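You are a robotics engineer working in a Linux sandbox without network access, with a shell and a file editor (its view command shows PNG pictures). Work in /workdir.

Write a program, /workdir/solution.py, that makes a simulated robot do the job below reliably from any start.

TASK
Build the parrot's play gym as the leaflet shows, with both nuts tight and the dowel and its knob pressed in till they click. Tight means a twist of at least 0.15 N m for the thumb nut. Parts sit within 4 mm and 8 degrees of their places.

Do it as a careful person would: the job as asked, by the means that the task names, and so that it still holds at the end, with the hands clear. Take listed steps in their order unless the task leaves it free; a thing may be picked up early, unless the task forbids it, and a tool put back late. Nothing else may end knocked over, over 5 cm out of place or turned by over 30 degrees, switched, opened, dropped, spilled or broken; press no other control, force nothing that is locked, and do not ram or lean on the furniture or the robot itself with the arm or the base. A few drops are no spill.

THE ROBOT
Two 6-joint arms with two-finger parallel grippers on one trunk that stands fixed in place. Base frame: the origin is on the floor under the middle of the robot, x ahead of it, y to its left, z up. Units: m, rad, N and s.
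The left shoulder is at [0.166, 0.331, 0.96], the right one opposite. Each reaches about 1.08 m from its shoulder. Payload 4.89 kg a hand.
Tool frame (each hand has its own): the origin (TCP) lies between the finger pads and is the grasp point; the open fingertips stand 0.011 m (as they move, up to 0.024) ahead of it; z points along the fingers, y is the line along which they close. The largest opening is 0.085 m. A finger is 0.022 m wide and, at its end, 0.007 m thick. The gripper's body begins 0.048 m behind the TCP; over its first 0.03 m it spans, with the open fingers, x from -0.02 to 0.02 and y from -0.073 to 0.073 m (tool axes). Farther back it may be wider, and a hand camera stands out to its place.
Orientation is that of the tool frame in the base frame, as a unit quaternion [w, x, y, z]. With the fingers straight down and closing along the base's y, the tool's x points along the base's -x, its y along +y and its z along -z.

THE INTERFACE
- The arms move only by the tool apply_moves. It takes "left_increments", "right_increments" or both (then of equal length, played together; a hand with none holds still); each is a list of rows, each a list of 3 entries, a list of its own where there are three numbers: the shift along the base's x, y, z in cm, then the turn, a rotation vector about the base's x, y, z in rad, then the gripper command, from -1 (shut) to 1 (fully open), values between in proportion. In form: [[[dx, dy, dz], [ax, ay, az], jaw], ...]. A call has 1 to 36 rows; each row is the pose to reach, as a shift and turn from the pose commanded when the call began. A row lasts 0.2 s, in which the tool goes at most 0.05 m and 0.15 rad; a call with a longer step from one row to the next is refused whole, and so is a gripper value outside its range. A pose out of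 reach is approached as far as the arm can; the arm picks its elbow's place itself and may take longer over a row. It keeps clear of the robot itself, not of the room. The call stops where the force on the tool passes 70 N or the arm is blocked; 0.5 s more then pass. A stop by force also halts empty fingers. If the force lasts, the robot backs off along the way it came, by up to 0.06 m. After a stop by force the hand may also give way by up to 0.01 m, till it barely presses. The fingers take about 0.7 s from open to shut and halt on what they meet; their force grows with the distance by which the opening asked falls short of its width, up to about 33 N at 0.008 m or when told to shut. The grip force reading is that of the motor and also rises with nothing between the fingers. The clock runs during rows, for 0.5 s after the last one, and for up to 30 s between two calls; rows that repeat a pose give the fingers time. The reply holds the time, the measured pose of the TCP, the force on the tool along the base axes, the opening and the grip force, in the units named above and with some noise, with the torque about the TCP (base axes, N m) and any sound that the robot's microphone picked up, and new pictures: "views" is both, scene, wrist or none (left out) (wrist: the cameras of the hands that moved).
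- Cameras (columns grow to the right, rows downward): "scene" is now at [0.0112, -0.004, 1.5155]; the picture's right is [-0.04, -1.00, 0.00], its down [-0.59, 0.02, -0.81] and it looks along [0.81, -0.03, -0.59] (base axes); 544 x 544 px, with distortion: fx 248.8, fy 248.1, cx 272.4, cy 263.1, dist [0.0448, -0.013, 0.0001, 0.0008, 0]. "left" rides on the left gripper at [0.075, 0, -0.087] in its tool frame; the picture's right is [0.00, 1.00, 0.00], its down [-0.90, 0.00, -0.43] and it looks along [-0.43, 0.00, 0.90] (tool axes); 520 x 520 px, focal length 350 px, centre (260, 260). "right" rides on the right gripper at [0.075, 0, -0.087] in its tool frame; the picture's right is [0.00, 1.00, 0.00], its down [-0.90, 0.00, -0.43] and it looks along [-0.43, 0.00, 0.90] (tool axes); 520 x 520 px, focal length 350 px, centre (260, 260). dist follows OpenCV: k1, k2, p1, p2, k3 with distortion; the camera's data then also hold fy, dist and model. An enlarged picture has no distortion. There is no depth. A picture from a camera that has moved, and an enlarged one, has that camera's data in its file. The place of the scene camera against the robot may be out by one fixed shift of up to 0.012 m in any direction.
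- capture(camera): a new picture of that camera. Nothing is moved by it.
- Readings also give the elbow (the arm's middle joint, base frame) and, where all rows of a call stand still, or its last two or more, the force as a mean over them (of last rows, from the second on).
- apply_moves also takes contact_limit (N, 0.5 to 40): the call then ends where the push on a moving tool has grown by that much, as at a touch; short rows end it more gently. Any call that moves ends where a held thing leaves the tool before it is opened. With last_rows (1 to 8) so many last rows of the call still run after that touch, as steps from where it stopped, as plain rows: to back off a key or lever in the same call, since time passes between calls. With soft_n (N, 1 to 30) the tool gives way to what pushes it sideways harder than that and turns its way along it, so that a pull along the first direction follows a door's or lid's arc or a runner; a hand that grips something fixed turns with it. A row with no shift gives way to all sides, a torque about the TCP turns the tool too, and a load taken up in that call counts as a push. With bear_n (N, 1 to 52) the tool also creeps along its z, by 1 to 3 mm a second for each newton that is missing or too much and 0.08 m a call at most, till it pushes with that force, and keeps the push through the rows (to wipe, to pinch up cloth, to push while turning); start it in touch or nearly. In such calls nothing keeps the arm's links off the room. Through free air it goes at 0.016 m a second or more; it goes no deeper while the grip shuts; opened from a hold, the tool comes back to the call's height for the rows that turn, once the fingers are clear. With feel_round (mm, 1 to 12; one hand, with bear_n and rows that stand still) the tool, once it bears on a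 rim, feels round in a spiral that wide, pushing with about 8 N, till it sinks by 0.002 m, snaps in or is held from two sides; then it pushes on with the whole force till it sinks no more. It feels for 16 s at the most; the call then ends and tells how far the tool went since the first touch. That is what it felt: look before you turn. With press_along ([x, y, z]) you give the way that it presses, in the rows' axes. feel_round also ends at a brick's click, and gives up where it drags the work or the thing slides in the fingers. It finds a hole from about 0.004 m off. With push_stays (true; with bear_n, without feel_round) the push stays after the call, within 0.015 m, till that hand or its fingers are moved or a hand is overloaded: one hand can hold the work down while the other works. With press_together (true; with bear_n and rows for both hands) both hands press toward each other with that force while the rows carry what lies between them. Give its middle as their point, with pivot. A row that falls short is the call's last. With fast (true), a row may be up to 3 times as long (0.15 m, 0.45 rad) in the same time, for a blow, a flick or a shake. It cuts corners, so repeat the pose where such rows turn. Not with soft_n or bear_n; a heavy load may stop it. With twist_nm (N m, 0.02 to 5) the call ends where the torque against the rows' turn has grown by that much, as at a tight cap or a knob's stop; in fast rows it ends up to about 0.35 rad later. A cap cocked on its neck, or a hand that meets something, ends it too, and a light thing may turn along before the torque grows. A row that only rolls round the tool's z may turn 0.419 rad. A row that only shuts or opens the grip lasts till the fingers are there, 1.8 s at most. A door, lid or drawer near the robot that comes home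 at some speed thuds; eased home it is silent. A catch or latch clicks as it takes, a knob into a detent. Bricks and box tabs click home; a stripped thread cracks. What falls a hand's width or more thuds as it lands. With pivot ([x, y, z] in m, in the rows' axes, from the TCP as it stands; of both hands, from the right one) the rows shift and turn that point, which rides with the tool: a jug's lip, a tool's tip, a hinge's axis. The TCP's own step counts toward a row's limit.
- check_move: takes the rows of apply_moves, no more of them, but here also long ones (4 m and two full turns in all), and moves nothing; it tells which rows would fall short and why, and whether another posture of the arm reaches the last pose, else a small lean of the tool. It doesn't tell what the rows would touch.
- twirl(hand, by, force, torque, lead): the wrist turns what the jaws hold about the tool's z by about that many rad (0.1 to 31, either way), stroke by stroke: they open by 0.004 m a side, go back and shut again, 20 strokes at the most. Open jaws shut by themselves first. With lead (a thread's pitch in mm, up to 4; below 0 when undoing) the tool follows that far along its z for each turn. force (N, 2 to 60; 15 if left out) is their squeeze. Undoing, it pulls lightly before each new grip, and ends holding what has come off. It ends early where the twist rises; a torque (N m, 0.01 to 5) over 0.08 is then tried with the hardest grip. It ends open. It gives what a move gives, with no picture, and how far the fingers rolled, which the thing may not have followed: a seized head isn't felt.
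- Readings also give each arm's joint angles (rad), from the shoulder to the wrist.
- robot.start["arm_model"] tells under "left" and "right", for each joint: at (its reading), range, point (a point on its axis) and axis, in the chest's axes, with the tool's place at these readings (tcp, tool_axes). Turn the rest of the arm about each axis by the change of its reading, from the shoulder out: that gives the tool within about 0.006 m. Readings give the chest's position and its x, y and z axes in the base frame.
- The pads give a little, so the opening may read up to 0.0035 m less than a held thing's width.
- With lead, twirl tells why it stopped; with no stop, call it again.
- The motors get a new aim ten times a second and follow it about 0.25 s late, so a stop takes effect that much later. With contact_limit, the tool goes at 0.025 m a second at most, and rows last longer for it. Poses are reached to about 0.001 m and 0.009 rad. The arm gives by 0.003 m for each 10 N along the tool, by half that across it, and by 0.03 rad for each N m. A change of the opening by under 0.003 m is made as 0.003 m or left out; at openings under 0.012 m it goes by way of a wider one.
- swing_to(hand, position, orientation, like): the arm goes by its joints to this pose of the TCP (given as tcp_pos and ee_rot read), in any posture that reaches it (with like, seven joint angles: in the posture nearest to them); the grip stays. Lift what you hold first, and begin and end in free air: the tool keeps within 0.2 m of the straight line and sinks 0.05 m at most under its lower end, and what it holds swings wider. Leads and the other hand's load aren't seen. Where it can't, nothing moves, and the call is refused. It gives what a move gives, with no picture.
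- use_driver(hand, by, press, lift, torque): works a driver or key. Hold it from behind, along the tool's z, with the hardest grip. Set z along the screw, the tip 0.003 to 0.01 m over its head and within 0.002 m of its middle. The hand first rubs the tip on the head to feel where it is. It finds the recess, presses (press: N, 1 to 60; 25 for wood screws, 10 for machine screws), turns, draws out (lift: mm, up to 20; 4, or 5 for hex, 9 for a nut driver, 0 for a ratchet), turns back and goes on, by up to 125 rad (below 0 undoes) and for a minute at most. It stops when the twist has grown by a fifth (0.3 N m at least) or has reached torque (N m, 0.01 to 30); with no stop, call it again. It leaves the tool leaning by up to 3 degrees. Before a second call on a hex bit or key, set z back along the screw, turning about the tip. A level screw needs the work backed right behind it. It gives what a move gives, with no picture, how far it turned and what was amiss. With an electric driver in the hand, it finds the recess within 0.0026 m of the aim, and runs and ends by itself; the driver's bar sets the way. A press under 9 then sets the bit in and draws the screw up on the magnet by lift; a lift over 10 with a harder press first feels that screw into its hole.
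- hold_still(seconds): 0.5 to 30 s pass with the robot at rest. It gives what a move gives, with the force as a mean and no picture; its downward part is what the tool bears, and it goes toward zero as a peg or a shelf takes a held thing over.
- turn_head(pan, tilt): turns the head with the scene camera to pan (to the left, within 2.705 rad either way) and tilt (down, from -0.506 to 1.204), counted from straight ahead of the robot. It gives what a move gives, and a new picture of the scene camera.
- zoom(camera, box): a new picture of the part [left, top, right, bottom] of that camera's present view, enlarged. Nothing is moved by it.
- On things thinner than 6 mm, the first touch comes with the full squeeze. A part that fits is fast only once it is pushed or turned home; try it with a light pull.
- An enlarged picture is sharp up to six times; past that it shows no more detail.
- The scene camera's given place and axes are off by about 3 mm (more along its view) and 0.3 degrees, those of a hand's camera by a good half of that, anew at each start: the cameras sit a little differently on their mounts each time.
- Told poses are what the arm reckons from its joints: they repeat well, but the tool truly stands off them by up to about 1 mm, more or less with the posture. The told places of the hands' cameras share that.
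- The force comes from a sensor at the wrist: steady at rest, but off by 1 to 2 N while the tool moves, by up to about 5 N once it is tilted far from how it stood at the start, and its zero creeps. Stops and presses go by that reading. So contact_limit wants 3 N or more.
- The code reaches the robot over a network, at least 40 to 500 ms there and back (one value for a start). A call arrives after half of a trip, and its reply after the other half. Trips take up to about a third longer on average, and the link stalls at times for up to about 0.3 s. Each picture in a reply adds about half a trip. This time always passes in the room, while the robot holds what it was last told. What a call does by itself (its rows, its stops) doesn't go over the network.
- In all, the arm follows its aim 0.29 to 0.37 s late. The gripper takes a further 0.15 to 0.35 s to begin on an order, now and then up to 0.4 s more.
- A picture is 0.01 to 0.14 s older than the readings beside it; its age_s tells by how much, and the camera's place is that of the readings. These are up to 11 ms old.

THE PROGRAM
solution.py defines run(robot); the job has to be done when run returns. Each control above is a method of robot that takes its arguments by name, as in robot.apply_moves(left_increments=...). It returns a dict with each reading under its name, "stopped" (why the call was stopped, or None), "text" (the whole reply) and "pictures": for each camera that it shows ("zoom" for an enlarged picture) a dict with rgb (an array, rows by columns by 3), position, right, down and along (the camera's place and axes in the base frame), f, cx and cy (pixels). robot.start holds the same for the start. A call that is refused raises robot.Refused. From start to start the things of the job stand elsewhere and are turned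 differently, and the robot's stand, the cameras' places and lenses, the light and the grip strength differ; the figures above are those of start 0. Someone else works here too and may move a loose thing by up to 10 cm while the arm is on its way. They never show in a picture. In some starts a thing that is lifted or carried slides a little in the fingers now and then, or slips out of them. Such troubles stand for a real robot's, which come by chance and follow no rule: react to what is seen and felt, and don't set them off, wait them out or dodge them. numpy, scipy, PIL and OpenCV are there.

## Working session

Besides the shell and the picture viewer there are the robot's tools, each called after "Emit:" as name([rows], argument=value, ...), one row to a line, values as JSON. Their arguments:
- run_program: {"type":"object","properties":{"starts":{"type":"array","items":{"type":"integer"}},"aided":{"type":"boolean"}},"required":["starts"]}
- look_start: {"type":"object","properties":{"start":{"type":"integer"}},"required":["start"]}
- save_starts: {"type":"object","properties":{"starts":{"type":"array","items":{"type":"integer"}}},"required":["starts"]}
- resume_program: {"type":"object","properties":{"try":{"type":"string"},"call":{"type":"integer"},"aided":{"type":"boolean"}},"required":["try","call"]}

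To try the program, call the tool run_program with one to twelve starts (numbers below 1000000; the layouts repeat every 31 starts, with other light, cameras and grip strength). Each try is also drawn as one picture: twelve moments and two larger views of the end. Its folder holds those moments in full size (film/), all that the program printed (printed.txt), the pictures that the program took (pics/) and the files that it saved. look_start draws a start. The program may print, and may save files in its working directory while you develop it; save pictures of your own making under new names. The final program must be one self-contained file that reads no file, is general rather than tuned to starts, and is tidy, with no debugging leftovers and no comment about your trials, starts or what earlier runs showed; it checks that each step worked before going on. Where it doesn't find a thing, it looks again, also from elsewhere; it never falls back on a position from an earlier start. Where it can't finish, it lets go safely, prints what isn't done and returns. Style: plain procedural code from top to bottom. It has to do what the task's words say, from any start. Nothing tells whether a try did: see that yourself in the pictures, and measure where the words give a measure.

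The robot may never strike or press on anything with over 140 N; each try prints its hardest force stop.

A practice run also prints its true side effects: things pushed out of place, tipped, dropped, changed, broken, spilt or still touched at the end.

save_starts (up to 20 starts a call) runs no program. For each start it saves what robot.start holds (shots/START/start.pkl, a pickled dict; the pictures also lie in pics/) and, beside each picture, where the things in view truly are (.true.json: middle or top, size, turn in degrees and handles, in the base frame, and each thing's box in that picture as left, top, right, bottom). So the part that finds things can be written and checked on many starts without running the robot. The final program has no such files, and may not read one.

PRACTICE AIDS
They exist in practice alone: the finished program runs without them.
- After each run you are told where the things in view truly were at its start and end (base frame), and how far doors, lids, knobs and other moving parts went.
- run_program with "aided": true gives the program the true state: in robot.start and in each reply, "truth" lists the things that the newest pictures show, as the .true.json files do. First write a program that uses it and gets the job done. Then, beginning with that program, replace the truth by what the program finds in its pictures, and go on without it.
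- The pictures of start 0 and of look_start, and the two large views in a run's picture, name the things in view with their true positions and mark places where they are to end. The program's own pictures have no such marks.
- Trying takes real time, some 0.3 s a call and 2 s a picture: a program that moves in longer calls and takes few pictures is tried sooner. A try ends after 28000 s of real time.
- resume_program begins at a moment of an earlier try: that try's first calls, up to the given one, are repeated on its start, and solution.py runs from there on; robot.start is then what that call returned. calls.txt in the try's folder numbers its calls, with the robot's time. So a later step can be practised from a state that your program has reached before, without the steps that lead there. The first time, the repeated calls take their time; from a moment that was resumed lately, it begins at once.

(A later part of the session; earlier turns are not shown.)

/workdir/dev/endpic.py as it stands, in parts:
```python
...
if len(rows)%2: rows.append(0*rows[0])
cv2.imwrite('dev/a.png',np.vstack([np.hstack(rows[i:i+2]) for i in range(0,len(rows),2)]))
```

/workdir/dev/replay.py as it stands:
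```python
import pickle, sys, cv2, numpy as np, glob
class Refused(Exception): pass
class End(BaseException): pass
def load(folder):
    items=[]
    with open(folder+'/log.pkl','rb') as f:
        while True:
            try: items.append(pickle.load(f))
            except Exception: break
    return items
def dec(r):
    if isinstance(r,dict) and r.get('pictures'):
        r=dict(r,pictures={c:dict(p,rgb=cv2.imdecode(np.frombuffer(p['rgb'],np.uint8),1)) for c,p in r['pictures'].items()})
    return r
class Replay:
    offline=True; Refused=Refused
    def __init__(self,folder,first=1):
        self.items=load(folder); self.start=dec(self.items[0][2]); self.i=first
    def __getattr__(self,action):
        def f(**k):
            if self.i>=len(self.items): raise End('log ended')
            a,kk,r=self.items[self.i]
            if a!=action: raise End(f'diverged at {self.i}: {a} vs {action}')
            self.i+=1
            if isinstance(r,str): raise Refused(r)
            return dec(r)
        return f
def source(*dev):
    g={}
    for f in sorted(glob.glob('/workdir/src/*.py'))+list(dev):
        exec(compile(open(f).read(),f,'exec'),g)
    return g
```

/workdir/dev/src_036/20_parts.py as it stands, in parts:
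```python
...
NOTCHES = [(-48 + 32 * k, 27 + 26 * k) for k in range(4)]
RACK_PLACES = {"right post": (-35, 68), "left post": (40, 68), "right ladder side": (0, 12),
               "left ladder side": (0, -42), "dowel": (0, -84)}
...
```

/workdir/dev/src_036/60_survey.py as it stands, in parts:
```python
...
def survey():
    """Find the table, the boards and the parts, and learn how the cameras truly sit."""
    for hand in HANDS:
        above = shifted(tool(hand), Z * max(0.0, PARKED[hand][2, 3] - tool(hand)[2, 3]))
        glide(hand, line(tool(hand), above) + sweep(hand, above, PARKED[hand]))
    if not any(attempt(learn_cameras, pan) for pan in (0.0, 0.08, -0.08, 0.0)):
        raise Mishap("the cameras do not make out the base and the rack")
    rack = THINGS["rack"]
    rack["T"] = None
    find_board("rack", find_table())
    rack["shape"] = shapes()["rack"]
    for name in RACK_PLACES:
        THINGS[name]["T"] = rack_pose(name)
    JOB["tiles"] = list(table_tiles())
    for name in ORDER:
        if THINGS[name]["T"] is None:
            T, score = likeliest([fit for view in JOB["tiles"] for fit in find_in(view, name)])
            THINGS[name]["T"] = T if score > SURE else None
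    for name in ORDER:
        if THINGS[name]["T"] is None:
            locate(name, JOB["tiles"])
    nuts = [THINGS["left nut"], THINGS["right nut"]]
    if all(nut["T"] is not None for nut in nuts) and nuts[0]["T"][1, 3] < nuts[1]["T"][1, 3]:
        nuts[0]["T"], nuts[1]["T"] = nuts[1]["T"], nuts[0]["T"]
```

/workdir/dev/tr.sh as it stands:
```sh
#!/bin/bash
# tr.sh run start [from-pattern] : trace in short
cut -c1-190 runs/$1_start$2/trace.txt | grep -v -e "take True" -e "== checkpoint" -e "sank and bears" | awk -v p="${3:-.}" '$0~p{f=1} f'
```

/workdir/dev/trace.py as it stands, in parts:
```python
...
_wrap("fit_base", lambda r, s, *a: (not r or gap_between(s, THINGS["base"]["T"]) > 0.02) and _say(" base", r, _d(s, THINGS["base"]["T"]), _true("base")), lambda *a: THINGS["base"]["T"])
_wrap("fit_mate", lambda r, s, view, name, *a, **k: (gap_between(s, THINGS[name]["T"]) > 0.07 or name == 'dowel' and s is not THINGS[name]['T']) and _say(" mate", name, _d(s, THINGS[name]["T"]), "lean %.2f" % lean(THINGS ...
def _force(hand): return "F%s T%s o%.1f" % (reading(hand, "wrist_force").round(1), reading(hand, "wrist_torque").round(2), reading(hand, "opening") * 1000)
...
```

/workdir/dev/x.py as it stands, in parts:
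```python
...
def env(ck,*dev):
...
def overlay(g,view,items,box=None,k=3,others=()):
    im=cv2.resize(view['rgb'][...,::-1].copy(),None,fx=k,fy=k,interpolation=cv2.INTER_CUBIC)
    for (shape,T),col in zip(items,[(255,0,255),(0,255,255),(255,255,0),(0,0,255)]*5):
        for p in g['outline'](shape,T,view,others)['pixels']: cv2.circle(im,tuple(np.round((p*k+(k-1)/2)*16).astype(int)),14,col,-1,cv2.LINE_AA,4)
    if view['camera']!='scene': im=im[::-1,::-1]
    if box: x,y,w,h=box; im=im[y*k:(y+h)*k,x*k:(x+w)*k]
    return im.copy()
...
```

```bash
cd /workdir; cat src/30_vision.py | sed -n 1,223p | grep -v '^$' | head -200
```

```text
# ---------------------------------------------------------------- fitting shapes to pictures
def project(view, points):
    """Pixels and depths of points."""
    p = (np.asarray(points, float) - view["T"][:3, 3]) @ view["T"][:3, :3]
    depth = np.maximum(p[..., 2], 1e-3)
    return p[..., :2] / depth[..., None] * view["f"] + view["centre"], depth
def on_level(view, pixels, z):
    """Where the rays through these pixels meet the level z."""
    xy = (np.asarray(pixels, float) - view["centre"]) / view["f"]
    rays = np.concatenate([xy, np.ones_like(xy[..., :1])], -1) @ view["T"][:3, :3].T
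    return view["T"][:3, 3] + rays * ((z - view["T"][2, 3]) / np.minimum(rays[..., 2], -1e-3))[..., None]
def in_sight(view, points, others, margin=4):
    """Which points lie in the picture with none of the other solids before them."""
    pixels, _ = project(view, points)
    height, width = view["rgb"].shape[:2]
    seen = ((pixels > margin) & (pixels < [width - margin, height - margin])).all(1)
    eye = view["T"][:3, 3]
    for shape, T, grow in list(others) + view["before"]:
        middle = apply(T, shape["middle"])
        ray = points - eye
        share = np.clip(ray @ (middle - eye) / (ray * ray).sum(1), 0, 1)
        near = seen & (np.linalg.norm(eye + share[:, None] * ray - middle, axis=1) < shape["size"] + grow)
        if near.any():
            back = inverse(T)
            seen[near] = ~hidden(shape, apply(back, points[near]), apply(back, eye), grow=grow)
    return seen
def outline(shape, T, view, others=()):
    """The shape's edges as the view should show them: points, pixels, normals, and which are its rim."""
    eye = apply(inverse(T), view["T"][:3, 3])
    to_eye = unit(eye - shape["points"])
    front_a, front_b = [(shape[face] * to_eye).sum(1) for face in ("face_a", "face_b")]
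    rim = (front_a > 0) != (front_b > 0)
    keep = rim | (~shape["smooth"] & (np.minimum(front_a, front_b) > 0.12) & (shape["radius"] == 0))
    across = unit(np.cross(shape["tangent"], to_eye))
    across *= np.where((across * (shape["face_a"] + shape["face_b"])).sum(1) < 0, -1, 1)[:, None]
    keep &= np.abs((shape["tangent"] * to_eye).sum(1)) < 0.97
    points = (shape["points"] + shape["radius"][:, None] * across)[keep]
    clear = ~hidden(shape, points, eye, shape["owner"][keep], -0.1 * MM)
    points = apply(T, points)
    clear &= in_sight(view, points, others)
    points = points[clear]
    pixels, depth = project(view, points)
    tangents = unit(project(view, points + 1e-4 * shape["tangent"][keep][clear] @ T[:3, :3].T)[0] - pixels)
    normals = tangents[:, ::-1] * [1, -1]
    return dict(points=points, pixels=pixels, normals=normals, scale=view["f"] / depth,
                directions=np.round(np.arctan2(*normals.T[::-1]) * 8 / np.pi).astype(int) % 8,
                rim=(rim & (shape["owner"] >= 0))[keep][clear])
def contrast(change, colour):
    """A change of colour as it counts for an edge: shade counts less than hue."""
    level = np.linalg.norm(colour, axis=-1, keepdims=True) + 1e-3
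    shade = (change * colour).sum(-1, keepdims=True) * colour / level ** 2
    return (0.5 * shade + 1.6 * (change - shade)) / (level + 40)
def blurred(view, sigma):
    key = ("blur", max(0.7, round(sigma * 2) / 2))
    if key not in view:
        view[key] = cv2.GaussianBlur(view["rgb"].astype(np.float32), (0, 0), key[1])
    return view[key], key[1]
def edge_offsets(view, edges, reach):
    """For each edge sample: how far along its normal (m) the picture's edge lies, and how sure that is."""
    if not len(edges["points"]):
        return np.zeros(0), np.zeros(0)
    scale = np.median(edges["scale"])
    image, sigma = blurred(view, min(0.2 * reach * scale, 2.5))
    half = max(reach * scale, 2.0)
    steps = np.arange(-int(half * 2) - 3, int(half * 2) + 4) * 0.5
    probes = edges["pixels"][:, None] + steps[None, :, None] * edges["normals"][:, None]
    side = (edges["normals"][:, ::-1] * [1, -1])[:, None] * max(1.0, 0.6 * MM * scale)
    profile = sum(cv2.remap(image, (probes + k * side).astype(np.float32), None, cv2.INTER_LINEAR,
                            borderMode=cv2.BORDER_REPLICATE) for k in (-1, 0, 1)) / 3
    colour = profile.mean(1, keepdims=True)
    strength = np.linalg.norm(contrast(profile[:, 4:] - profile[:, :-4], colour), axis=2) * np.hypot(sigma, 1.3)
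    left, mid, right = strength[:, :-2], strength[:, 1:-1], strength[:, 2:]
    steps = steps[3:-3]
    worth = np.where((mid >= left) & (mid > right), mid, 0) * np.exp(-0.5 * (steps / half) ** 2)
    rows, best = np.arange(len(worth)), worth.argmax(1)
    a, b, c = left[rows, best], mid[rows, best], right[rows, best]
    offset = steps[best] + 0.25 * (a - c) / np.minimum(a - 2 * b + c, -1e-9)
    sure = np.clip((worth[rows, best] - 0.015) / 0.05, 0, 1)
    return np.where(sure > 0, offset, 0) / edges["scale"], sure
def pixel_rates(view, points, moves, about):
    """How the points' pixels run with each move (a shift and a turn about a point)."""
    start = project(view, points)[0]
    return np.stack([project(view, points + 1e-5 * (move[:3] + np.cross(move[3:], points - about)))[0] - start
                     for move in moves], -1) / 1e-5
def moved(T, moves, amounts, about):
    total = amounts @ moves
    return shifted(turned(T, total[3:], about), total[:3])
def edge_rates(view, edges, moves, about):
    """How far each edge sample runs along its normal with each move."""
    return np.einsum("ni,nik->nk", edges["normals"] / edges["scale"][:, None],
                     pixel_rates(view, edges["points"], moves, about))
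def edge_terms(view, edges, reach):
    """The offsets of the picture's edges within a reach (mm), their weights and their slack."""
    offsets, sure = edge_offsets(view, edges, reach * MM)
    return offsets, sure * np.where(edges["rim"], 1, 0.7), np.maximum(0.35 * reach * MM, 0.7 / edges["scale"])
def robust_step(rates, offsets, sure, slack, trust, amounts):
    """The step that best explains the offsets, strays counting little; and which of them it explains."""
    step = np.zeros(len(trust))
    for _ in range(6):
        weight = sure / (1 + ((offsets - rates @ step) / slack) ** 2) ** 2 / (0.8 * MM) ** 2
        step = np.linalg.solve(rates.T @ (weight[:, None] * rates) + np.diag(trust ** -2.0),
                               rates.T @ (weight * offsets) - amounts / trust ** 2)
    return step, (sure > 0.2) & (np.abs(offsets - rates @ step) < np.maximum(0.5 * MM, 1.5 * slack))
def refine(shape, start, views, moves, others=(), trust=None, reaches=(2.0, 1.2, 0.7, 0.5), guess=None):
    """Slide the shape along the moves, from its start or from a guess, till its edges lie on the pictures'.
    trust gives, for each move, how far (m or rad) the start is expected to be out.
    Returns the pose, the share of its edges that were found, and how many were looked for."""
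    T, about = start if guess is None else guess, apply(start, shape["middle"])
    amounts = np.linalg.lstsq(moves.T, np.r_[apply(T, shape["middle"]) - about, turn_between(start, T)], rcond=None)[0]
    trust = np.full(len(moves), 0.2) if trust is None else np.asarray(trust)
    for reach in reaches:
        outlines = [(view, outline(shape, T, view, others)) for view in views]
        if sum(len(edges["points"]) for _, edges in outlines) < 8:
            return T, 0.0, 0
        terms = [(edge_rates(view, edges, moves, about), *edge_terms(view, edges, reach)) for view, edges in outlines]
        step, hits = robust_step(*map(np.concatenate, zip(*terms)), trust, amounts)
        amounts += step
        T = moved(start, moves, amounts, about)
    return T, hits.mean(), len(hits)
def edge_maps(view, sigma):
    """How strongly (0 to 255) each pixel looks like an edge, for eight directions."""
    key = ("edges", max(1.0, round(sigma * 2) / 2))
    if key not in view:
        image, fine = blurred(view, 0.5 * key[1])
        gx, gy = [contrast(cv2.Sobel(image, -1, k, 1 - k) / 4, image) * np.hypot(fine, 1.3) for k in (1, 0)]
        xx, xy, yy = (gx * gx).sum(2), (gx * gy).sum(2), (gy * gy).sum(2)
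        angles = np.arange(8) * np.pi / 8
        power = [np.sqrt(np.abs(np.cos(a) ** 2 * xx + np.sin(2 * a) * xy + np.sin(a) ** 2 * yy)) for a in angles]
        clear = [np.clip((power[k] - 1.5 * power[k - 4]) / 0.09, 0, 1).astype(np.float32) for k in range(8)]
        spread = np.array([cv2.GaussianBlur(one, (0, 0), 0.6 * key[1]) for one in clear])
        view[key] = (255 * spread + 0.49).astype(np.uint8)
    return view[key]
def grid_of(shape, moves, spans, step):
    """All blends of the moves within their spans, a step (m) apart; and how far a unit of each shifts the shape."""
    levers = [1.0 if np.any(move[:3]) else shape["size"] for move in moves]
    counts = np.ceil(np.divide(spans, step))
    axes = [np.arange(-count, count + 1) * step / lever for count, lever in zip(counts, levers)]
    return np.stack(np.meshgrid(*axes, indexing="ij"), -1).reshape(-1, len(moves)), levers
def tally(maps, view, edges, few, moves, grid, about):
    """For each blend of moves in the grid: the sum of the edge maps under a few of the edge samples."""
    rates, sums = pixel_rates(view, edges["points"][few], moves, about).astype(np.float32), []
    for batch in np.array_split(grid.astype(np.float32), 1 + len(grid) // 1000):
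        spots = (edges["pixels"][few, :, None] + 0.5 + rates @ batch.T).astype(int).clip(0, maps.shape[1] - 1)
        sums.append(maps[edges["directions"][few, None], spots[:, 1], spots[:, 0]].sum(0))
    return np.concatenate(sums) / 255
def search(shape, guesses, view, moves, spans, step, others=(), keep=3):
    """The best poses among the guesses, each tried on a grid of moves (spans and step in m)."""
    (grid, levers), results = grid_of(shape, moves, spans, step), []
    for T in guesses:
        edges, about = outline(shape, T, view, others), apply(T, shape["middle"])
        if len(edges["points"]) < 8:
            continue
        few = np.linspace(0, len(edges["points"]) - 1, min(len(edges["points"]), 160)).astype(int)
        maps = edge_maps(view, step * view["f"] / project(view, about)[1])
        score = tally(maps, view, edges, few, moves, grid, about) / (len(few) + 10)
        for _ in range(1 + (keep - 1) // len(guesses)):
            best = grid[score.argmax()]
            results.append((score.max(), moved(T, moves, best, about)))
            score[np.linalg.norm((grid - best) * levers, axis=1) < 2.5 * step] = 0
    return [T for _, T in sorted(results, key=lambda r: -r[0])[:keep]]
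def widened(maps, by):
    return np.array([cv2.dilate(one, np.ones((2 * int(by) + 1,) * 2)) for one in maps])
def stray_edges(view, others, about, slack):
    """Edge maps of what none of the solids accounts for, spread by a slack (m) as it looks about a point."""
    scale = view["f"] / project(view, about)[1]
    maps = edge_maps(view, 0.7 * MM * scale)
    known = np.zeros_like(maps)
    for k, (shape, T, _) in enumerate(others):
        edges = outline(shape, T, view, others[:k] + others[k + 1:])
        known[(edges["directions"] + [[-1], [0], [1]]) % 8, *np.round(edges["pixels"]).astype(int).T[::-1]] = 1
    stray = widened(maps * (1 - widened(known, 1 + 1.6 * MM * scale)), slack * scale)
    return np.array([cv2.GaussianBlur(one, (0, 0), 0.6 * slack * scale) for one in stray])
def evidence(shape, T, view, maps, others, moves=MOVES[:1], grid=np.zeros((1, 1))):
    """The pose on a grid of moves at which the most outline is borne out by the maps, and by how much (m)."""
    edges, about = outline(shape, T, view, others), apply(T, shape["middle"])
    cells = np.round(edges["pixels"] * project(view, about)[1] / view["f"] / (3 * MM))
    few = np.unique(cells @ [8, 8000] + edges["directions"], return_index=True)[1]
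    if len(few) < 8:
        return T, -np.inf
    score = tally(maps, view, edges, few, moves, grid, about) - 0.3 * len(few)
    return moved(T, moves, grid[score.argmax()], about), 3 * MM * score.max()
```

```bash
cd /workdir; cat > dev/p1.py <<'EOF'
from x import *
g=env('runs/039_start111/ck/107.pkl'); TH=g['THINGS']; it=g['it']
fm=g['fit_mate']; ims=[]
def spy(view,name,held=()):
    s=TH[name]['T']; fm(view,name,held); T=TH[name]['T']
    others=g['solids']([name])+list(held)
    e=g['outline'](TH[name]['shape'],T,view,others)
    print(g['JOB']['robot'].n,name,len(e['points']),'lean',round(g['lean'](s),2),round(g['lean'](T),2),'top',(g['apply'](T,[0,0,0.17])*1000).round(1),'foot',(T[:3,3]*1000).round(1))
    if len(ims)<2: ims.append(overlay(g,view,[(TH[name]['shape'],s),(TH[name]['shape'],T)],k=2,others=others)[100:900,170:870])
    if len(ims)==2: cv2.imwrite('dev/a.png',np.hstack(ims)); 
g['fit_mate']=spy; g['_say']=lambda *a:None
try: g['advance']('left nut',0)
except Exception as e: print(repr(e)[:200])
print('base seat', (g['apply'](TH['base']['T']@TH['left post']['seat'],[0,0,0.17])*1000).round(1), 'perch', (g['apply'](TH['perch']['T'],[0,0.135,0.02])*1000).round(1))
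EOF
OMP_NUM_THREADS=1 python dev/p1.py
```

```text
9 left post 103 lean 0.03 0.99 top [909.8  90.3 935.3] foot [911.4  92.8 765.3]
11 left post 128 lean 0.99 1.01 top [909.5  90.1 935.3] foot [911.5  92.4 765.3]
13 left post 120 lean 1.01 0.98 top [909.3  90.3 935.3] foot [911.5  92.3 765.3]
21 left post 97 lean 0.98 0.95 top [909.4  90.3 935.3] foot [911.4  92.2 765.3]
23 left post 116 lean 0.95 1.03 top [909.1  90.  935.3] foot [911.3  92.1 765.3]
31 left post 105 lean 1.03 0.96 top [909.1  90.3 935.3] foot [911.2  92.2 765.3]
33 left post 120 lean 0.96 0.95 top [909.2  90.2 935.3] foot [911.3  92.  765.3]
41 left post 99 lean 0.95 0.9 top [909.4  90.1 935.3] foot [911.4  91.9 765.3]
43 left post 115 lean 0.9 0.94 top [909.1  90.1 935.3] foot [911.2  91.9 765.3]
50 left post 103 lean 0.94 0.85 top [909.4  90.1 935.3] foot [911.2  91.9 765.3]
52 left post 118 lean 0.85 0.87 top [909.2  90.1 935.3] foot [911.2  91.8 765.3]
Mishap('the left nut does not go in')
base seat [911.   93.6 935.3] perch [911.1  93.6 935.3]
```

View /workdir/dev/a.png

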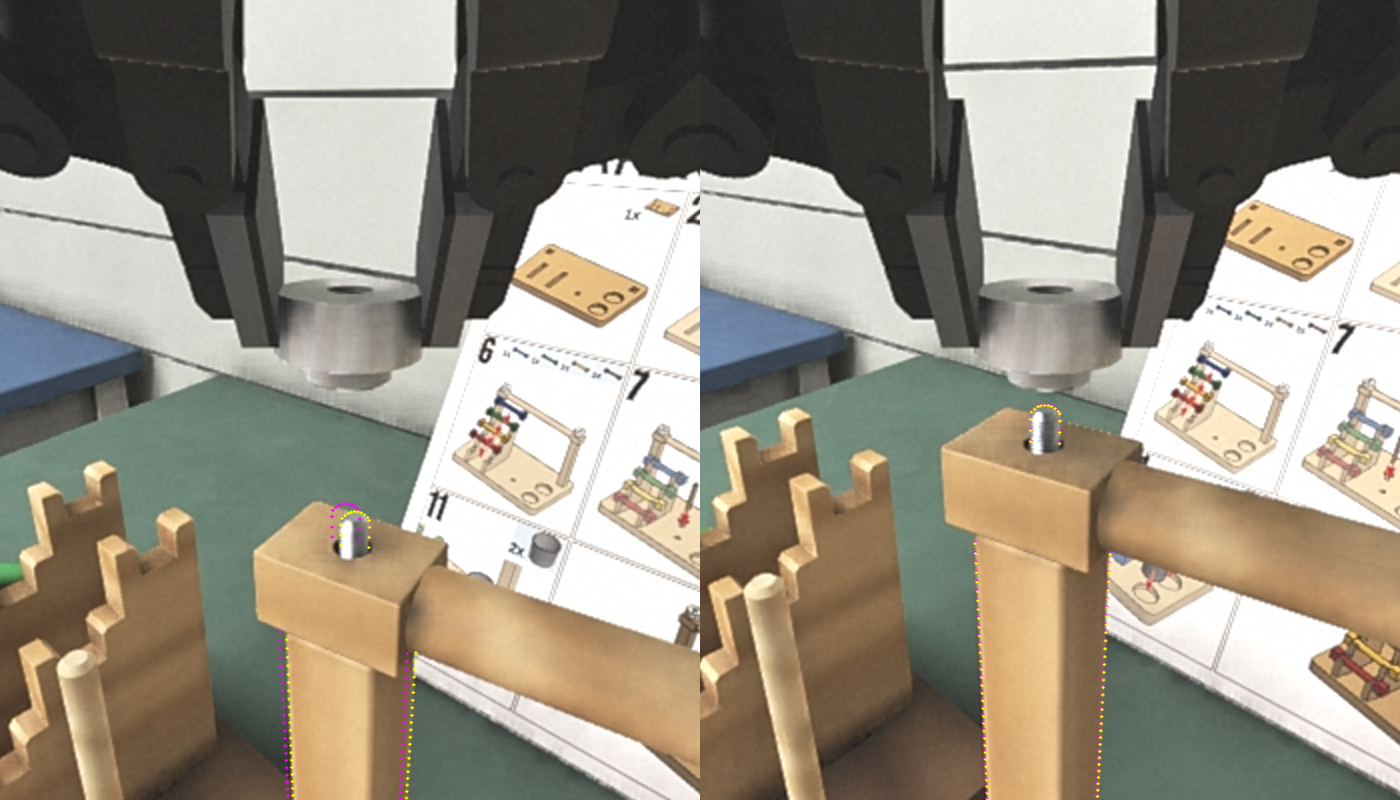

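```bash
cd /workdir; dev/tr.sh 039 111 "cameras" | awk '/plan left nut/{exit} {print}' | cut -c1-170 | tail -32; cat > dev/p2.py <<'EOF'
from x import *
it=load(sys.argv[1]); last=None
for n,(a,k,r) in enumerate(it[:int(sys.argv[2])]):
    if isinstance(r,dict) and r.get('truth'):
        t=r['truth']; t=t['things'] if isinstance(t,dict) else t
        now={}
        for u in t:
            if u['name'] in ('play gym base','long perch') or u['name']=='perch post' and abs(u['centre'][2]-0.844)<0.002: now[u['name']+('%+d'%np.sign(u['centre'][1]) if 'post' in u['name'] else '')]=(u['centre'],u['yaw'],u['tilt'])
        last=last or {}
        ch={k_:v for k_,v in now.items() if last.get(k_)!=v}
        if ch: print(n,ch)
        last.update(now)
EOF
python dev/p2.py runs/039_start111 260 | cut -c1-260
```

```text
[32 93s]  confirm scene ['(951 422 750 y45 l0)'] -> (950 421 750 y45 l0) 0.85 all ['0.85', '0.75', '0.77', '0.76', '0.74', '0.76'] own 183
[32 93s]  locate green rung True (950 421 750 y45 l0) None ERR(-0.4 1.0 0.8 t0)
[36 128s]  stock
[36 128s] plan right post left c7.1 t50 a-6 undr s0.532 -> t40 a60 over s0.622 STAGE(790.0 219.3 751.3 y-120.0 l90.0) grip [-18.   0.  66.] (7s)
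[38 140s]  sight right post True d(-0.9 -1.1 0.0 | 0.0 0.0 -0.1) ERR(0.6 -0.0 0.3 t0)
[44 158s]  in hand 0.85 0.81 d(0.4 -0.5 0.0 | 0.0 -0.0 0.0) ERR(0.1 -0.3 -0.5 t90)
[46 161s]  in hand 0.85 0.78 d(-0.0 -0.1 0.0 | 0.0 -0.0 0.0) ERR(0.0 -0.6 0.2 t90)
[47 164s]  lower short -0.7 dF [0.5 0.9 1. ] stopped
[49 168s] plan right post right c3.6 t40 a60 over s0.673 -> t50 a8 undr s0.644  grip [-18.   0.  66.] (0s)
[52 180s]  sight right post True d(0.4 2.1 0.0 | -0.0 -0.0 -0.0) ERR(0.3 1.1 0.3 t90)
[59 201s]  in hand 0.81 0.71 d(0.1 0.8 0.0 | 0.0 0.0 -0.0) ERR(1.4 0.9 -0.6 t1)
[59 201s]  base True d(1.1 -0.0 0.0 | 0.0 0.0 0.1) ERR(1.0 0.6 0.8 t0)
[61 204s]  in hand 0.77 0.66 d(1.3 0.4 0.0 | 0.0 -0.0 0.0) ERR(2.4 1.3 -0.5 t0)
[62 209s]  lower short -0.6 dF [0.2 0.2 1. ] stopped
[65 213s]  inspect right post True 0.82 (rival 0.85) d(-0.2 0.1 -0.2 | 0.2 0.2 0.2) ERR(2.0 0.8 1.3 t0)
[69 218s]  stock
[69 218s] plan left post left c1.3 t20 a-6 undr s0.710 -> t20 a8 undr s0.748  grip [ -2.  -0. 145.] (0s)
[71 224s]  sight left post True d(-0.5 0.2 0.0 | 0.0 0.0 -0.4) ERR(-0.2 0.6 0.3 t0)
[78 244s]  in hand 0.83 0.76 d(0.6 1.1 0.0 | -0.0 0.0 -0.0) ERR(0.2 -0.4 -0.9 t0)
[78 244s]  base True d(-3.0 -0.9 0.0 | 0.0 0.0 -0.1) ERR(-1.3 -0.3 0.8 t0)
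[80 247s]  in hand 0.90 0.85 d(0.1 0.1 0.0 | 0.0 -0.0 0.0) ERR(-0.3 0.1 -0.3 t0)
[81 252s]  lower short -1.1 dF [-0.1  0.5  5.2] -
[85 257s]  inspect left post True 0.95 (rival 0.82) d(0.8 0.1 -0.2 | -0.0 -0.2 0.1) ERR(-1.1 0.7 0.3 t0)
[89 263s]  stock
[89 263s] plan perch left c4.1 t40 a-87 undr s0.589 -> t40 a-82 undr s0.779  grip [ 0. 67. 28.] (0s)
[91 269s]  sight perch True d(0.1 1.0 0.0 | 0.0 0.0 0.1) ERR(0.2 2.3 0.3 t0)
[97 288s]  in hand 0.83 0.46 d(1.1 -2.6 0.0 | -0.1 -0.0 -0.1) ERR(0.8 0.7 0.5 t0)
[97 288s]  base True d(1.0 1.7 0.0 | 0.0 0.0 0.0) ERR(0.1 1.7 0.8 t0)
[99 291s]  in hand 0.90 0.84 d(-0.0 -0.1 -0.0 | -0.0 -0.0 -0.0) ERR(0.8 0.7 0.1 t0)
[100 297s]  lower short 0.8 dF [-0.2 -0.1  1.4] stopped
[103 301s]  inspect perch True 0.92 (rival 0.47) d(0.2 0.1 -0.7 | -0.0 0.0 -0.1) ERR(-0.2 1.8 0.3 t0)
[107 308s]  stock
0 {'play gym base': ([0.861, -0.051, 0.752], -82.0, 0), 'long perch': ([0.704, -0.1, 0.749], -87.0, 0)}
62 {'play gym base': ([0.861, -0.051, 0.752], -83.0, 0), 'perch post-1': ([0.946, -0.176, 0.845], -83.0, 0)}
64 {'perch post-1': ([0.946, -0.176, 0.844], -83.0, 0)}
81 {'perch post+1': ([0.91, 0.091, 0.845], -82.0, 0)}
83 {'perch post+1': ([0.911, 0.091, 0.845], -82.0, 0)}
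94 {'long perch': ([0.705, -0.1, 0.749], -87.0, 0)}
95 {'long perch': ([0.705, -0.1, 0.769], -87.0, 0)}
96 {'long perch': ([0.928, -0.044, 0.977], -83.0, 0)}
98 {'long perch': ([0.928, -0.04, 0.958], -83.0, 0)}
100 {'perch post-1': ([0.946, -0.175, 0.845], -82.0, 1), 'perch post+1': ([0.91, 0.092, 0.845], -82.0, 1), 'long perch': ([0.928, -0.04, 0.924], -83.0, 0)}
101 {'perch post-1': ([0.946, -0.176, 0.845], -82.0, 0), 'perch post+1': ([0.911, 0.091, 0.845], -82.0, 0), 'long perch': ([0.929, -0.042, 0.924], -83.0, 0)}
121 {'perch post-1': ([0.946, -0.176, 0.844], -82.0, 0)}
122 {'perch post+1': ([0.911, 0.092, 0.844], -82.0, 0), 'long perch': ([0.929, -0.041, 0.924], -83.0, 0)}
123 {'perch post-1': ([0.946, -0.176, 0.845], -83.0, 0), 'perch post+1': ([0.91, 0.092, 0.845], -81.0, 0), 'long perch': ([0.929, -0.042, 0.924], -82.0, 0)}
126 {'perch post-1': ([0.946, -0.176, 0.844], -83.0, 0), 'perch post+1': ([0.911, 0.091, 0.844], -82.0, 0), 'long perch': ([0.929, -0.042, 0.924], -83.0, 0)}
133 {'perch post-1': ([0.946, -0.176, 0.845], -83.0, 0), 'perch post+1': ([0.91, 0.091, 0.845], -81.0, 0), 'long perch': ([0.929, -0.042, 0.924], -82.0, 0)}
134 {'perch post-1': ([0.946, -0.176, 0.844], -83.0, 0), 'long perch': ([0.928, -0.042, 0.924], -82.0, 0)}
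135 {'perch post+1': ([0.911, 0.091, 0.844], -82.0, 0), 'long perch': ([0.929, -0.042, 0.924], -83.0, 0)}
142 {'perch post-1': ([0.946, -0.176, 0.845], -83.0, 0), 'perch post+1': ([0.911, 0.091, 0.844], -81.0, 0), 'long perch': ([0.929, -0.042, 0.924], -82.0, 0)}
143 {'perch post+1': ([0.91, 0.091, 0.845], -81.0, 0)}
145 {'perch post-1': ([0.946, -0.176, 0.844], -83.0, 0), 'perch post+1': ([0.911, 0.091, 0.844], -81.0, 0), 'long perch': ([0.929, -0.042, 0.924], -83.0, 0)}
151 {'perch post+1': ([0.911, 0.091, 0.845], -81.0, 0), 'long perch': ([0.929, -0.042, 0.924], -82.0, 0)}
152 {'perch post+1': ([0.911, 0.091, 0.844], -81.0, 0)}
153 {'perch post-1': ([0.946, -0.176, 0.845], -82.0, 0), 'perch post+1': ([0.91, 0.091, 0.845], -81.0, 0)}
154 {'perch post-1': ([0.946, -0.176, 0.844], -82.0, 0), 'perch post+1': ([0.91, 0.091, 0.845], -81.0, 1), 'long perch': ([0.928, -0.042, 0.924], -82.0, 0)}
155 {'perch post+1': ([0.911, 0.091, 0.844], -82.0, 0), 'long perch': ([0.929, -0.042, 0.924], -83.0, 0)}
160 {'perch post+1': ([0.911, 0.091, 0.845], -82.0, 0), 'long perch': ([0.929, -0.042, 0.924], -82.0, 0)}
161 {'perch post+1': ([0.911, 0.091, 0.844], -82.0, 0), 'long perch': ([0.929, -0.042, 0.924], -83.0, 0)}
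162 {'perch post-1': ([0.946, -0.176, 0.845], -83.0, 0), 'perch post+1': ([0.911, 0.091, 0.845], -81.0, 0), 'long perch': ([0.929, -0.042, 0.924], -82.0, 0)}
163 {'perch post+1': ([0.91, 0.092, 0.845], -81.0, 0)}
164 {'perch post+1': ([0.911, 0.091, 0.844], -81.0, 0), 'long perch': ([0.929, -0.042, 0.924], -83.0, 0)}
175 {'perch post+1': ([0.911, 0.091, 0.845], -81.0, 0)}
176 {'perch post-1': ([0.946, -0.176, 0.844], -83.0, 0)}
177 {'perch post-1': ([0.946, -0.176, 0.845], -83.0, 0), 'perch post+1': ([0.911, 0.092, 0.845], -81.0, 0), 'long perch': ([0.929, -0.042, 0.924], -82.0, 0)}
178 {'perch post+1': ([0.911, 0.091, 0.845], -81.0, 0)}
179 {'perch post+1': ([0.91, 0.091, 0.845], -82.0, 0)}
180 {'perch post-1': ([0.946, -0.176, 0.844], -83.0, 0), 'perch post+1': ([0.911, 0.091, 0.844], -82.0, 0), 'long perch': ([0.929, -0.042, 0.924], -83.0, 0)}
185 {'perch post-1': ([0.946, -0.176, 0.845], -83.0, 0), 'perch post+1': ([0.91, 0.091, 0.845], -82.0, 1), 'long perch': ([0.928, -0.044, 0.924], -82.0, 0)}
186 {'perch post+1': ([0.911, 0.092, 0.845], -84.0, 1), 'long perch': ([0.928, -0.042, 0.924], -83.0, 0)}
187 {'perch post+1': ([0.911, 0.091, 0.845], -84.0, 0), 'long perch': ([0.928, -0.043, 0.924], -83.0, 0)}
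189 {'long perch': ([0.929, -0.043, 0.924], -83.0, 0)}
190 {'perch post-1': ([0.946, -0.176, 0.844], -83.0, 0), 'perch post+1': ([0.911, 0.091, 0.845], -84.0, 1), 'long perch': ([0.928, -0.043, 0.924], -83.0, 0)}
191 {'perch post-1': ([0.946, -0.176, 0.845], -83.0, 0), 'perch post+1': ([0.911, 0.091, 0.845], -84.0, 0), 'long perch': ([0.928, -0.042, 0.924], -83.0, 0)}
193 {'perch post-1': ([0.946, -0.176, 0.844], -83.0, 0), 'long perch': ([0.929, -0.043, 0.924], -83.0, 0)}
195 {'perch post-1': ([0.946, -0.176, 0.845], -83.0, 0), 'long perch': ([0.928, -0.042, 0.924], -83.0, 0)}
197 {'long perch': ([0.929, -0.043, 0.924], -83.0, 0)}
199 {'long perch': ([0.929, -0.042, 0.924], -83.0, 0)}
201 {'perch post-1': ([0.946, -0.176, 0.844], -83.0, 0), 'perch post+1': ([0.911, 0.091, 0.845], -82.0, 0), 'long perch': ([0.929, -0.043, 0.924], -83.0, 0)}
202 {'perch post+1': ([0.911, 0.091, 0.845], -84.0, 0)}
203 {'perch post-1': ([0.946, -0.176, 0.845], -83.0, 0), 'perch post+1': ([0.911, 0.091, 0.845], -83.0, 0), 'long perch': ([0.929, -0.042, 0.924], -83.0, 0)}
205 {'long perch': ([0.929, -0.043, 0.924], -83.0, 0)}
206 {'perch post+1': ([0.911, 0.092, 0.845], -84.0, 0)}
207 {'perch post+1': ([0.911, 0.091, 0.845], -84.0, 0)}
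210 {'perch post+1': ([0.91, 0.091, 0.845], -84.0, 0), 'long perch': ([0.928, -0.043, 0.924], -83.0, 0)}
211 {'perch post+1': ([0.911, 0.091, 0.844], -84.0, 0), 'long perch': ([0.929, -0.042, 0.924], -83.0, 0)}
213 {'perch post+1': ([0.911, 0.091, 0.845], -84.0, 0), 'long perch': ([0.929, -0.043, 0.924], -83.0, 0)}
215 {'long perch': ([0.929, -0.042, 0.924], -83.0, 0)}
217 {'perch post-1': ([0.946, -0.176, 0.844], -83.0, 0), 'perch post+1': ([0.911, 0.091, 0.845], -82.0, 0), 'long perch': ([0.929, -0.043, 0.924], -83.0, 0)}
218 {'perch post-1': ([0.946, -0.176, 0.845], -83.0, 0), 'perch post+1': ([0.911, 0.09, 0.845], -84.0, 1), 'long perch': ([0.929, -0.043, 0.925], -83.0, 0)}
219 {'perch post+1': ([0.911, 0.091, 0.845], -83.0, 1), 'long perch': ([0.929, -0.043, 0.924], -83.0, 0)}
221 {'perch post-1': ([0.946, -0.176, 0.844], -83.0, 0), 'perch post+1': ([0.911, 0.091, 0.845], -83.0, 0)}
222 {'perch post-1': ([0.946, -0.176, 0.845], -83.0, 0), 'perch post+1': ([0.911, 0.091, 0.845], -84.0, 0)}
223 {'perch post+1': ([0.911, 0.091, 0.844], -84.0, 0)}
225 {'perch post+1': ([0.911, 0.091, 0.845], -84.0, 0), 'long perch': ([0.929, -0.042, 0.924], -83.0, 0)}
226 {'perch post-1': ([0.946, -0.177, 0.845], -83.0, 0), 'perch post+1': ([0.911, 0.09, 0.845], -83.0, 1), 'long perch': ([0.929, -0.045, 0.924], -83.0, 0)}
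227 {'perch post-1': ([0.946, -0.176, 0.845], -83.0, 0), 'perch post+1': ([0.911, 0.091, 0.845], -83.0, 0), 'long perch': ([0.928, -0.043, 0.924], -82.0, 0)}
229 {'perch post-1': ([0.946, -0.176, 0.844], -83.0, 0)}
230 {'perch post+1': ([0.911, 0.091, 0.845], -84.0, 0), 'long perch': ([0.929, -0.043, 0.924], -83.0, 0)}
231 {'perch post+1': ([0.911, 0.091, 0.844], -84.0, 0)}
233 {'perch post-1': ([0.946, -0.176, 0.845], -83.0, 0), 'perch post+1': ([0.911, 0.091, 0.845], -83.0, 0)}
234 {'perch post+1': ([0.911, 0.091, 0.845], -84.0, 0)}
235 {'perch post+1': ([0.911, 0.091, 0.845], -83.0, 0), 'long perch': ([0.928, -0.042, 0.924], -83.0, 0)}
237 {'perch post+1': ([0.911, 0.091, 0.845], -81.0, 0), 'long perch': ([0.929, -0.043, 0.924], -83.0, 0)}
238 {'perch post-1': ([0.946, -0.177, 0.845], -83.0, 0), 'perch post+1': ([0.91, 0.09, 0.845], -84.0, 1), 'long perch': ([0.928, -0.044, 0.924], -82.0, 0)}
239 {'perch post-1': ([0.946, -0.176, 0.844], -83.0, 0), 'perch post+1': ([0.911, 0.09, 0.845], -83.0, 1), 'long perch': ([0.928, -0.043, 0.924], -82.0, 0)}
241 {'perch post+1': ([0.911, 0.091, 0.845], -83.0, 0)}
242 {'perch post-1': ([0.947, -0.176, 0.845], -82.0, 1), 'long perch': ([0.93, -0.042, 0.924], -82.0, 0)}
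243 {'play gym base': ([0.861, -0.052, 0.752], -83.0, 0), 'perch post-1': ([0.945, -0.177, 0.845], -83.0, 1), 'perch post+1': ([0.911, 0.091, 0.845], -84.0, 0), 'long perch': ([0.928, -0.043, 0.924], -83.0, 0)}
244 {'perch post-1': ([0.946, -0.176, 0.845], -83.0, 0), 'long perch': ([0.929, -0.043, 0.924], -83.0, 0)}
```

```bash
cd /workdir; for s in 112 114; do echo == $s; dev/tr.sh 039 $s "plan back cup" | cut -c1-175 | head -22; done; echo == knob; dev/tr.sh 039 112 "green knob has slipped" | cut -c1-175 | head -34
```

```text
== 112
[643 1741s] plan back cup None
[643 1741s] plan SHIFT back cup None
[643 1741s] plan ASKEW back cup None
[643 1741s] plan SHIFT front cup None
[643 1741s] plan CLEARING back cup None
[643 1741s] plan DRAG back cup (999 -372 757 y-3 l0) None 2s
[643 1741s] MISHAP in fetch there is no grip for the back cup
[648 1790s]  confirm scene ['(957 -249 757 y2 l0)', '(950 -247 763 y-16 l85)', '(961 -248 757 y0 l180)'] -> (957 -248 757 y2 l0) 0.90 all ['0.90', '0.49', '0.67', '0.60', '0.7
[648 1790s]  locate back cup True (957 -248 757 y2 l0) None ERR(0.8 -0.7 -0.8 t0)
[650 1807s]  confirm scene ['(999 -372 757 y0 l0)', '(999 -372 757 y-0 l0)', '(999 -372 757 y-1 l0)'] -> (999 -371 757 y0 l0) 0.94 all ['0.94', '0.94', '0.93', '0.58', '0.70',
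[650 1807s]  locate front cup True (999 -371 757 y0 l0) None ERR(43.1 -123.5 -0.8 t0)
[650 1807s]  stock
[650 1807s] plan back cup right c1.8 t10 a2 undr s0.763 -> t10 a-11 undr s0.763  grip [-1.  0. 39.] (1s)
[652 1816s]  sight back cup True d(0.3 -0.3 0.0 | 0.0 0.0 0.0) ERR(1.1 -0.9 -0.8 t0)
[658 1833s]  in hand 0.85 0.79 d(0.6 -0.2 -0.0 | 0.0 -0.0 -0.0) ERR(1.6 -0.5 -0.8 t0)
[660 1837s]  in hand 0.89 0.82 d(-0.2 -0.0 0.0 | -0.0 -0.0 -0.0) ERR(1.3 -0.6 -0.5 t0)
[661 1842s]  lower short 0.1 dF [ 0.7 -0.1  0.4] stopped
[664 1846s]  inspect back cup True 0.95 (rival 0.45) d(-0.1 0.0 0.2 | -0.2 -0.3 -0.0) ERR(0.8 -0.6 -0.8 t0)
[668 1852s]  stock
[668 1852s] plan front cup right c2.0 t20 a0 undr s0.749 -> t20 a19 undr s0.649  grip [-5. -1. 48.] (0s)
[670 1859s]  sight front cup True d(0.7 -0.5 0.0 | 0.0 0.0 0.0) ERR(107.8 -306.0 -16.8 t0)
[677 1878s]  in hand 0.75 0.72 d(0.6 0.1 -0.0 | 0.0 0.0 0.0) ERR(-66.9 -5.2 35.7 t0)
== 114
[671 1986s] plan back cup None
[671 1986s] plan SHIFT back cup None
[671 1986s] plan ASKEW back cup None
[671 1986s] plan SHIFT front cup None
[671 1986s] plan CLEARING back cup None
[671 1986s] plan DRAG back cup (960 -210 757 y-5 l0) None 1s
[671 1986s] MISHAP in fetch there is no grip for the back cup
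[676 2035s]  confirm scene ['(736 -333 757 y-5 l0)', '(730 -331 762 y-26 l85)', '(739 -336 757 y1 l180)'] -> (736 -333 757 y-5 l0) 0.94 all ['0.94', '0.56', '0.66', '0.85', '0
[676 2035s]  locate back cup True (736 -333 757 y-5 l0) None ERR(-225.2 -125.3 -0.9 t0)
[678 2052s]  confirm scene ['(960 -210 757 y4 l0)', '(960 -210 757 y-3 l0)', '(960 -210 757 y-2 l0)'] -> (962 -210 757 y4 l0) 0.98 all ['0.98', '0.97', '0.96', '0.80', '0.91',
[678 2052s]  locate front cup True (962 -210 757 y4 l0) None ERR(0.7 -2.0 -0.9 t0)
[678 2052s]  stock
[678 2052s] plan back cup right c1.9 t10 a-5 undr s0.528 -> t10 a-23 undr s0.758  grip [-1.  0. 39.] (1s)
[680 2061s]  sight back cup True d(1.5 -0.1 0.0 | 0.0 0.0 0.0) ERR(-223.7 -125.4 -0.9 t0)
[687 2082s]  in hand 0.93 0.82 d(0.1 0.4 0.0 | -0.0 -0.0 -0.0) ERR(-123.4 223.7 52.0 t0)
[687 2082s]  base True d(1.8 -1.5 0.0 | 0.0 0.0 -0.0) ERR(1.9 -1.5 -0.4 t0)
[689 2085s]  in hand 0.81 0.80 d(0.1 -0.1 0.0 | -0.0 -0.0 -0.0) ERR(-121.7 220.8 32.2 t0)
[690 2091s]  lower short 0.1 dF [-0.3 -0.5  1. ] stopped
[693 2094s]  inspect back cup True 0.93 (rival 0.41) d(-0.1 -0.0 0.8 | -0.0 -0.2 -0.0) ERR(-122.3 221.8 15.1 t0)
[697 2101s]  stock
[697 2101s] plan front cup right c1.8 t10 a4 undr s0.776 -> t10 a22 undr s0.689  grip [-1. -0. 39.] (0s)
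[699 2108s]  sight front cup True d(0.8 0.2 0.0 | 0.0 0.0 0.0) ERR(1.5 -1.8 -0.9 t0)
== knob
[547 1482s] MISHAP in play the green knob has slipped out of the fingers
[553 1494s]  confirm scene ['(768 -127 751 y-163 l90)', '(765 -127 752 y-0 l0)'] -> (768 -127 751 y-168 l90) 0.86 all ['0.86', '0.68', '0.72', '0.68', '0.71', '0.73'] own 13
[553 1494s]  locate green knob True (768 -127 751 y-168 l90) None true?
[553 1494s]  stock
[553 1494s] plan green knob left c4.3 t20 a12 over s0.730 -> t70 a-11 undr s0.608  grip [-16.   4.  23.] (0s)
[556 1507s]  sight green knob True d(-0.3 2.7 0.0 | -0.0 -0.0 10.3) true?
[563 1529s]  in hand 0.15 0.50 0.32 0.40 d(-0.1 0.0 -5.5 | 0.0 -0.0 -0.0) true?
[563 1529s]  mate dowel d(0.0 0.1 0.0 | -0.3 0.0 0.0) lean 0.90
[565 1533s]  in hand 0.54 0.61 0.38 0.45 d(0.0 0.1 -29.9 | -0.0 0.0 -0.0) true?
[565 1533s]  base True d(-0.6 0.6 0.0 | 0.0 0.0 -0.0) ERR(1.4 0.1 -0.3 t0)
[567 1538s]  in hand 0.40 0.60 0.54 0.35 d(-0.0 0.0 -5.4 | 0.0 -0.0 0.0) true?
[567 1538s]  mate dowel d(-0.0 -0.1 0.0 | 0.2 -0.0 -0.0) lean 1.09
[569 1543s]  in hand 0.48 0.54 0.51 0.42 d(-0.0 -0.1 -25.2 | -0.0 0.0 -0.0) true?
[571 1549s]  in hand 0.56 0.51 0.48 0.30 d(2.9 -0.6 0.0 | 0.0 -0.0 -0.0) true?
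[571 1549s]  mate dowel d(-0.1 -0.0 0.0 | 0.0 -0.3 -0.0) lean 1.28
[571 1549s] MISHAP in line_up the green knob cannot be lined up
[576 1567s]  stock
[576 1567s] plan SHIFT green knob left c3.9 t70 a-30 undr s0.605 -> t70 a-30 undr s0.605 STAGE(750.0 -125.0 739.2 y0.0 l0.0) grip [-17.  10.  88.] (0s)
[579 1582s]  in hand 0.02 0.10 0.06 0.00 d(0.0 -0.0 -6.7 | 0.0 0.0 -0.0) true?
[581 1587s]  in hand 0.00 0.01 0.00 0.00 d(0.0 -0.0 5.0 | 0.0 -0.0 0.0) true?
[583 1591s]  in hand 0.09 0.10 0.12 0.00 d(42.0 -24.7 28.9 | -18.0 -31.2 -0.2) true?
[585 1596s]  in hand 0.00 0.00 0.10 0.00 d(48.3 -27.7 27.0 | -18.1 -31.4 -0.1) true?
[587 1601s]  in hand 0.39 0.34 0.35 0.11 d(0.0 0.1 -0.0 | -0.0 0.0 0.0) true?
[588 1606s]  lower short -3.8 dF [0.2 0.1 0.7] -
[596 1622s]  confirm scene ['(709 -116 751 y145 l90)', '(710 -118 752 y-1 l0)'] -> (714 -118 750 y-155 l108) 0.95 all ['0.60', '0.65', '0.79', '0.95', '0.94', '0.94'] own 59
[596 1622s]  locate green knob True (714 -118 750 y-155 l108) None true?
[596 1622s]  stock
[596 1622s] plan green knob left c5.1 t10 a-171 over s0.766 -> t10 a-30 undr s0.585 STAGE(663.7 6.5 751.2 y-30.0 l90.0) grip [-17.  -0.   6.] (1s)
[599 1635s]  sight green knob True d(1.0 0.3 0.0 | -0.0 0.0 -0.4) true?
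[605 1648s]  in hand 0.76 0.68 d(-0.7 -0.7 0.0 | -0.0 -0.0 -0.0) true?
[607 1651s]  in hand 0.76 0.66 d(0.0 0.1 0.0 | 0.0 -0.0 -0.0) true?
[608 1654s]  lower short -0.6 dF [ 0.5 -0.1  0.6] stopped
[610 1657s] plan green knob left c4.0 t20 a150 over s0.735 -> t70 a-11 undr s0.606  grip [-16.   4.  23.] (0s)
[612 1660s]  sight green knob True d(-3.1 -1.2 0.0 | 0.0 0.0 -0.4) true?
```

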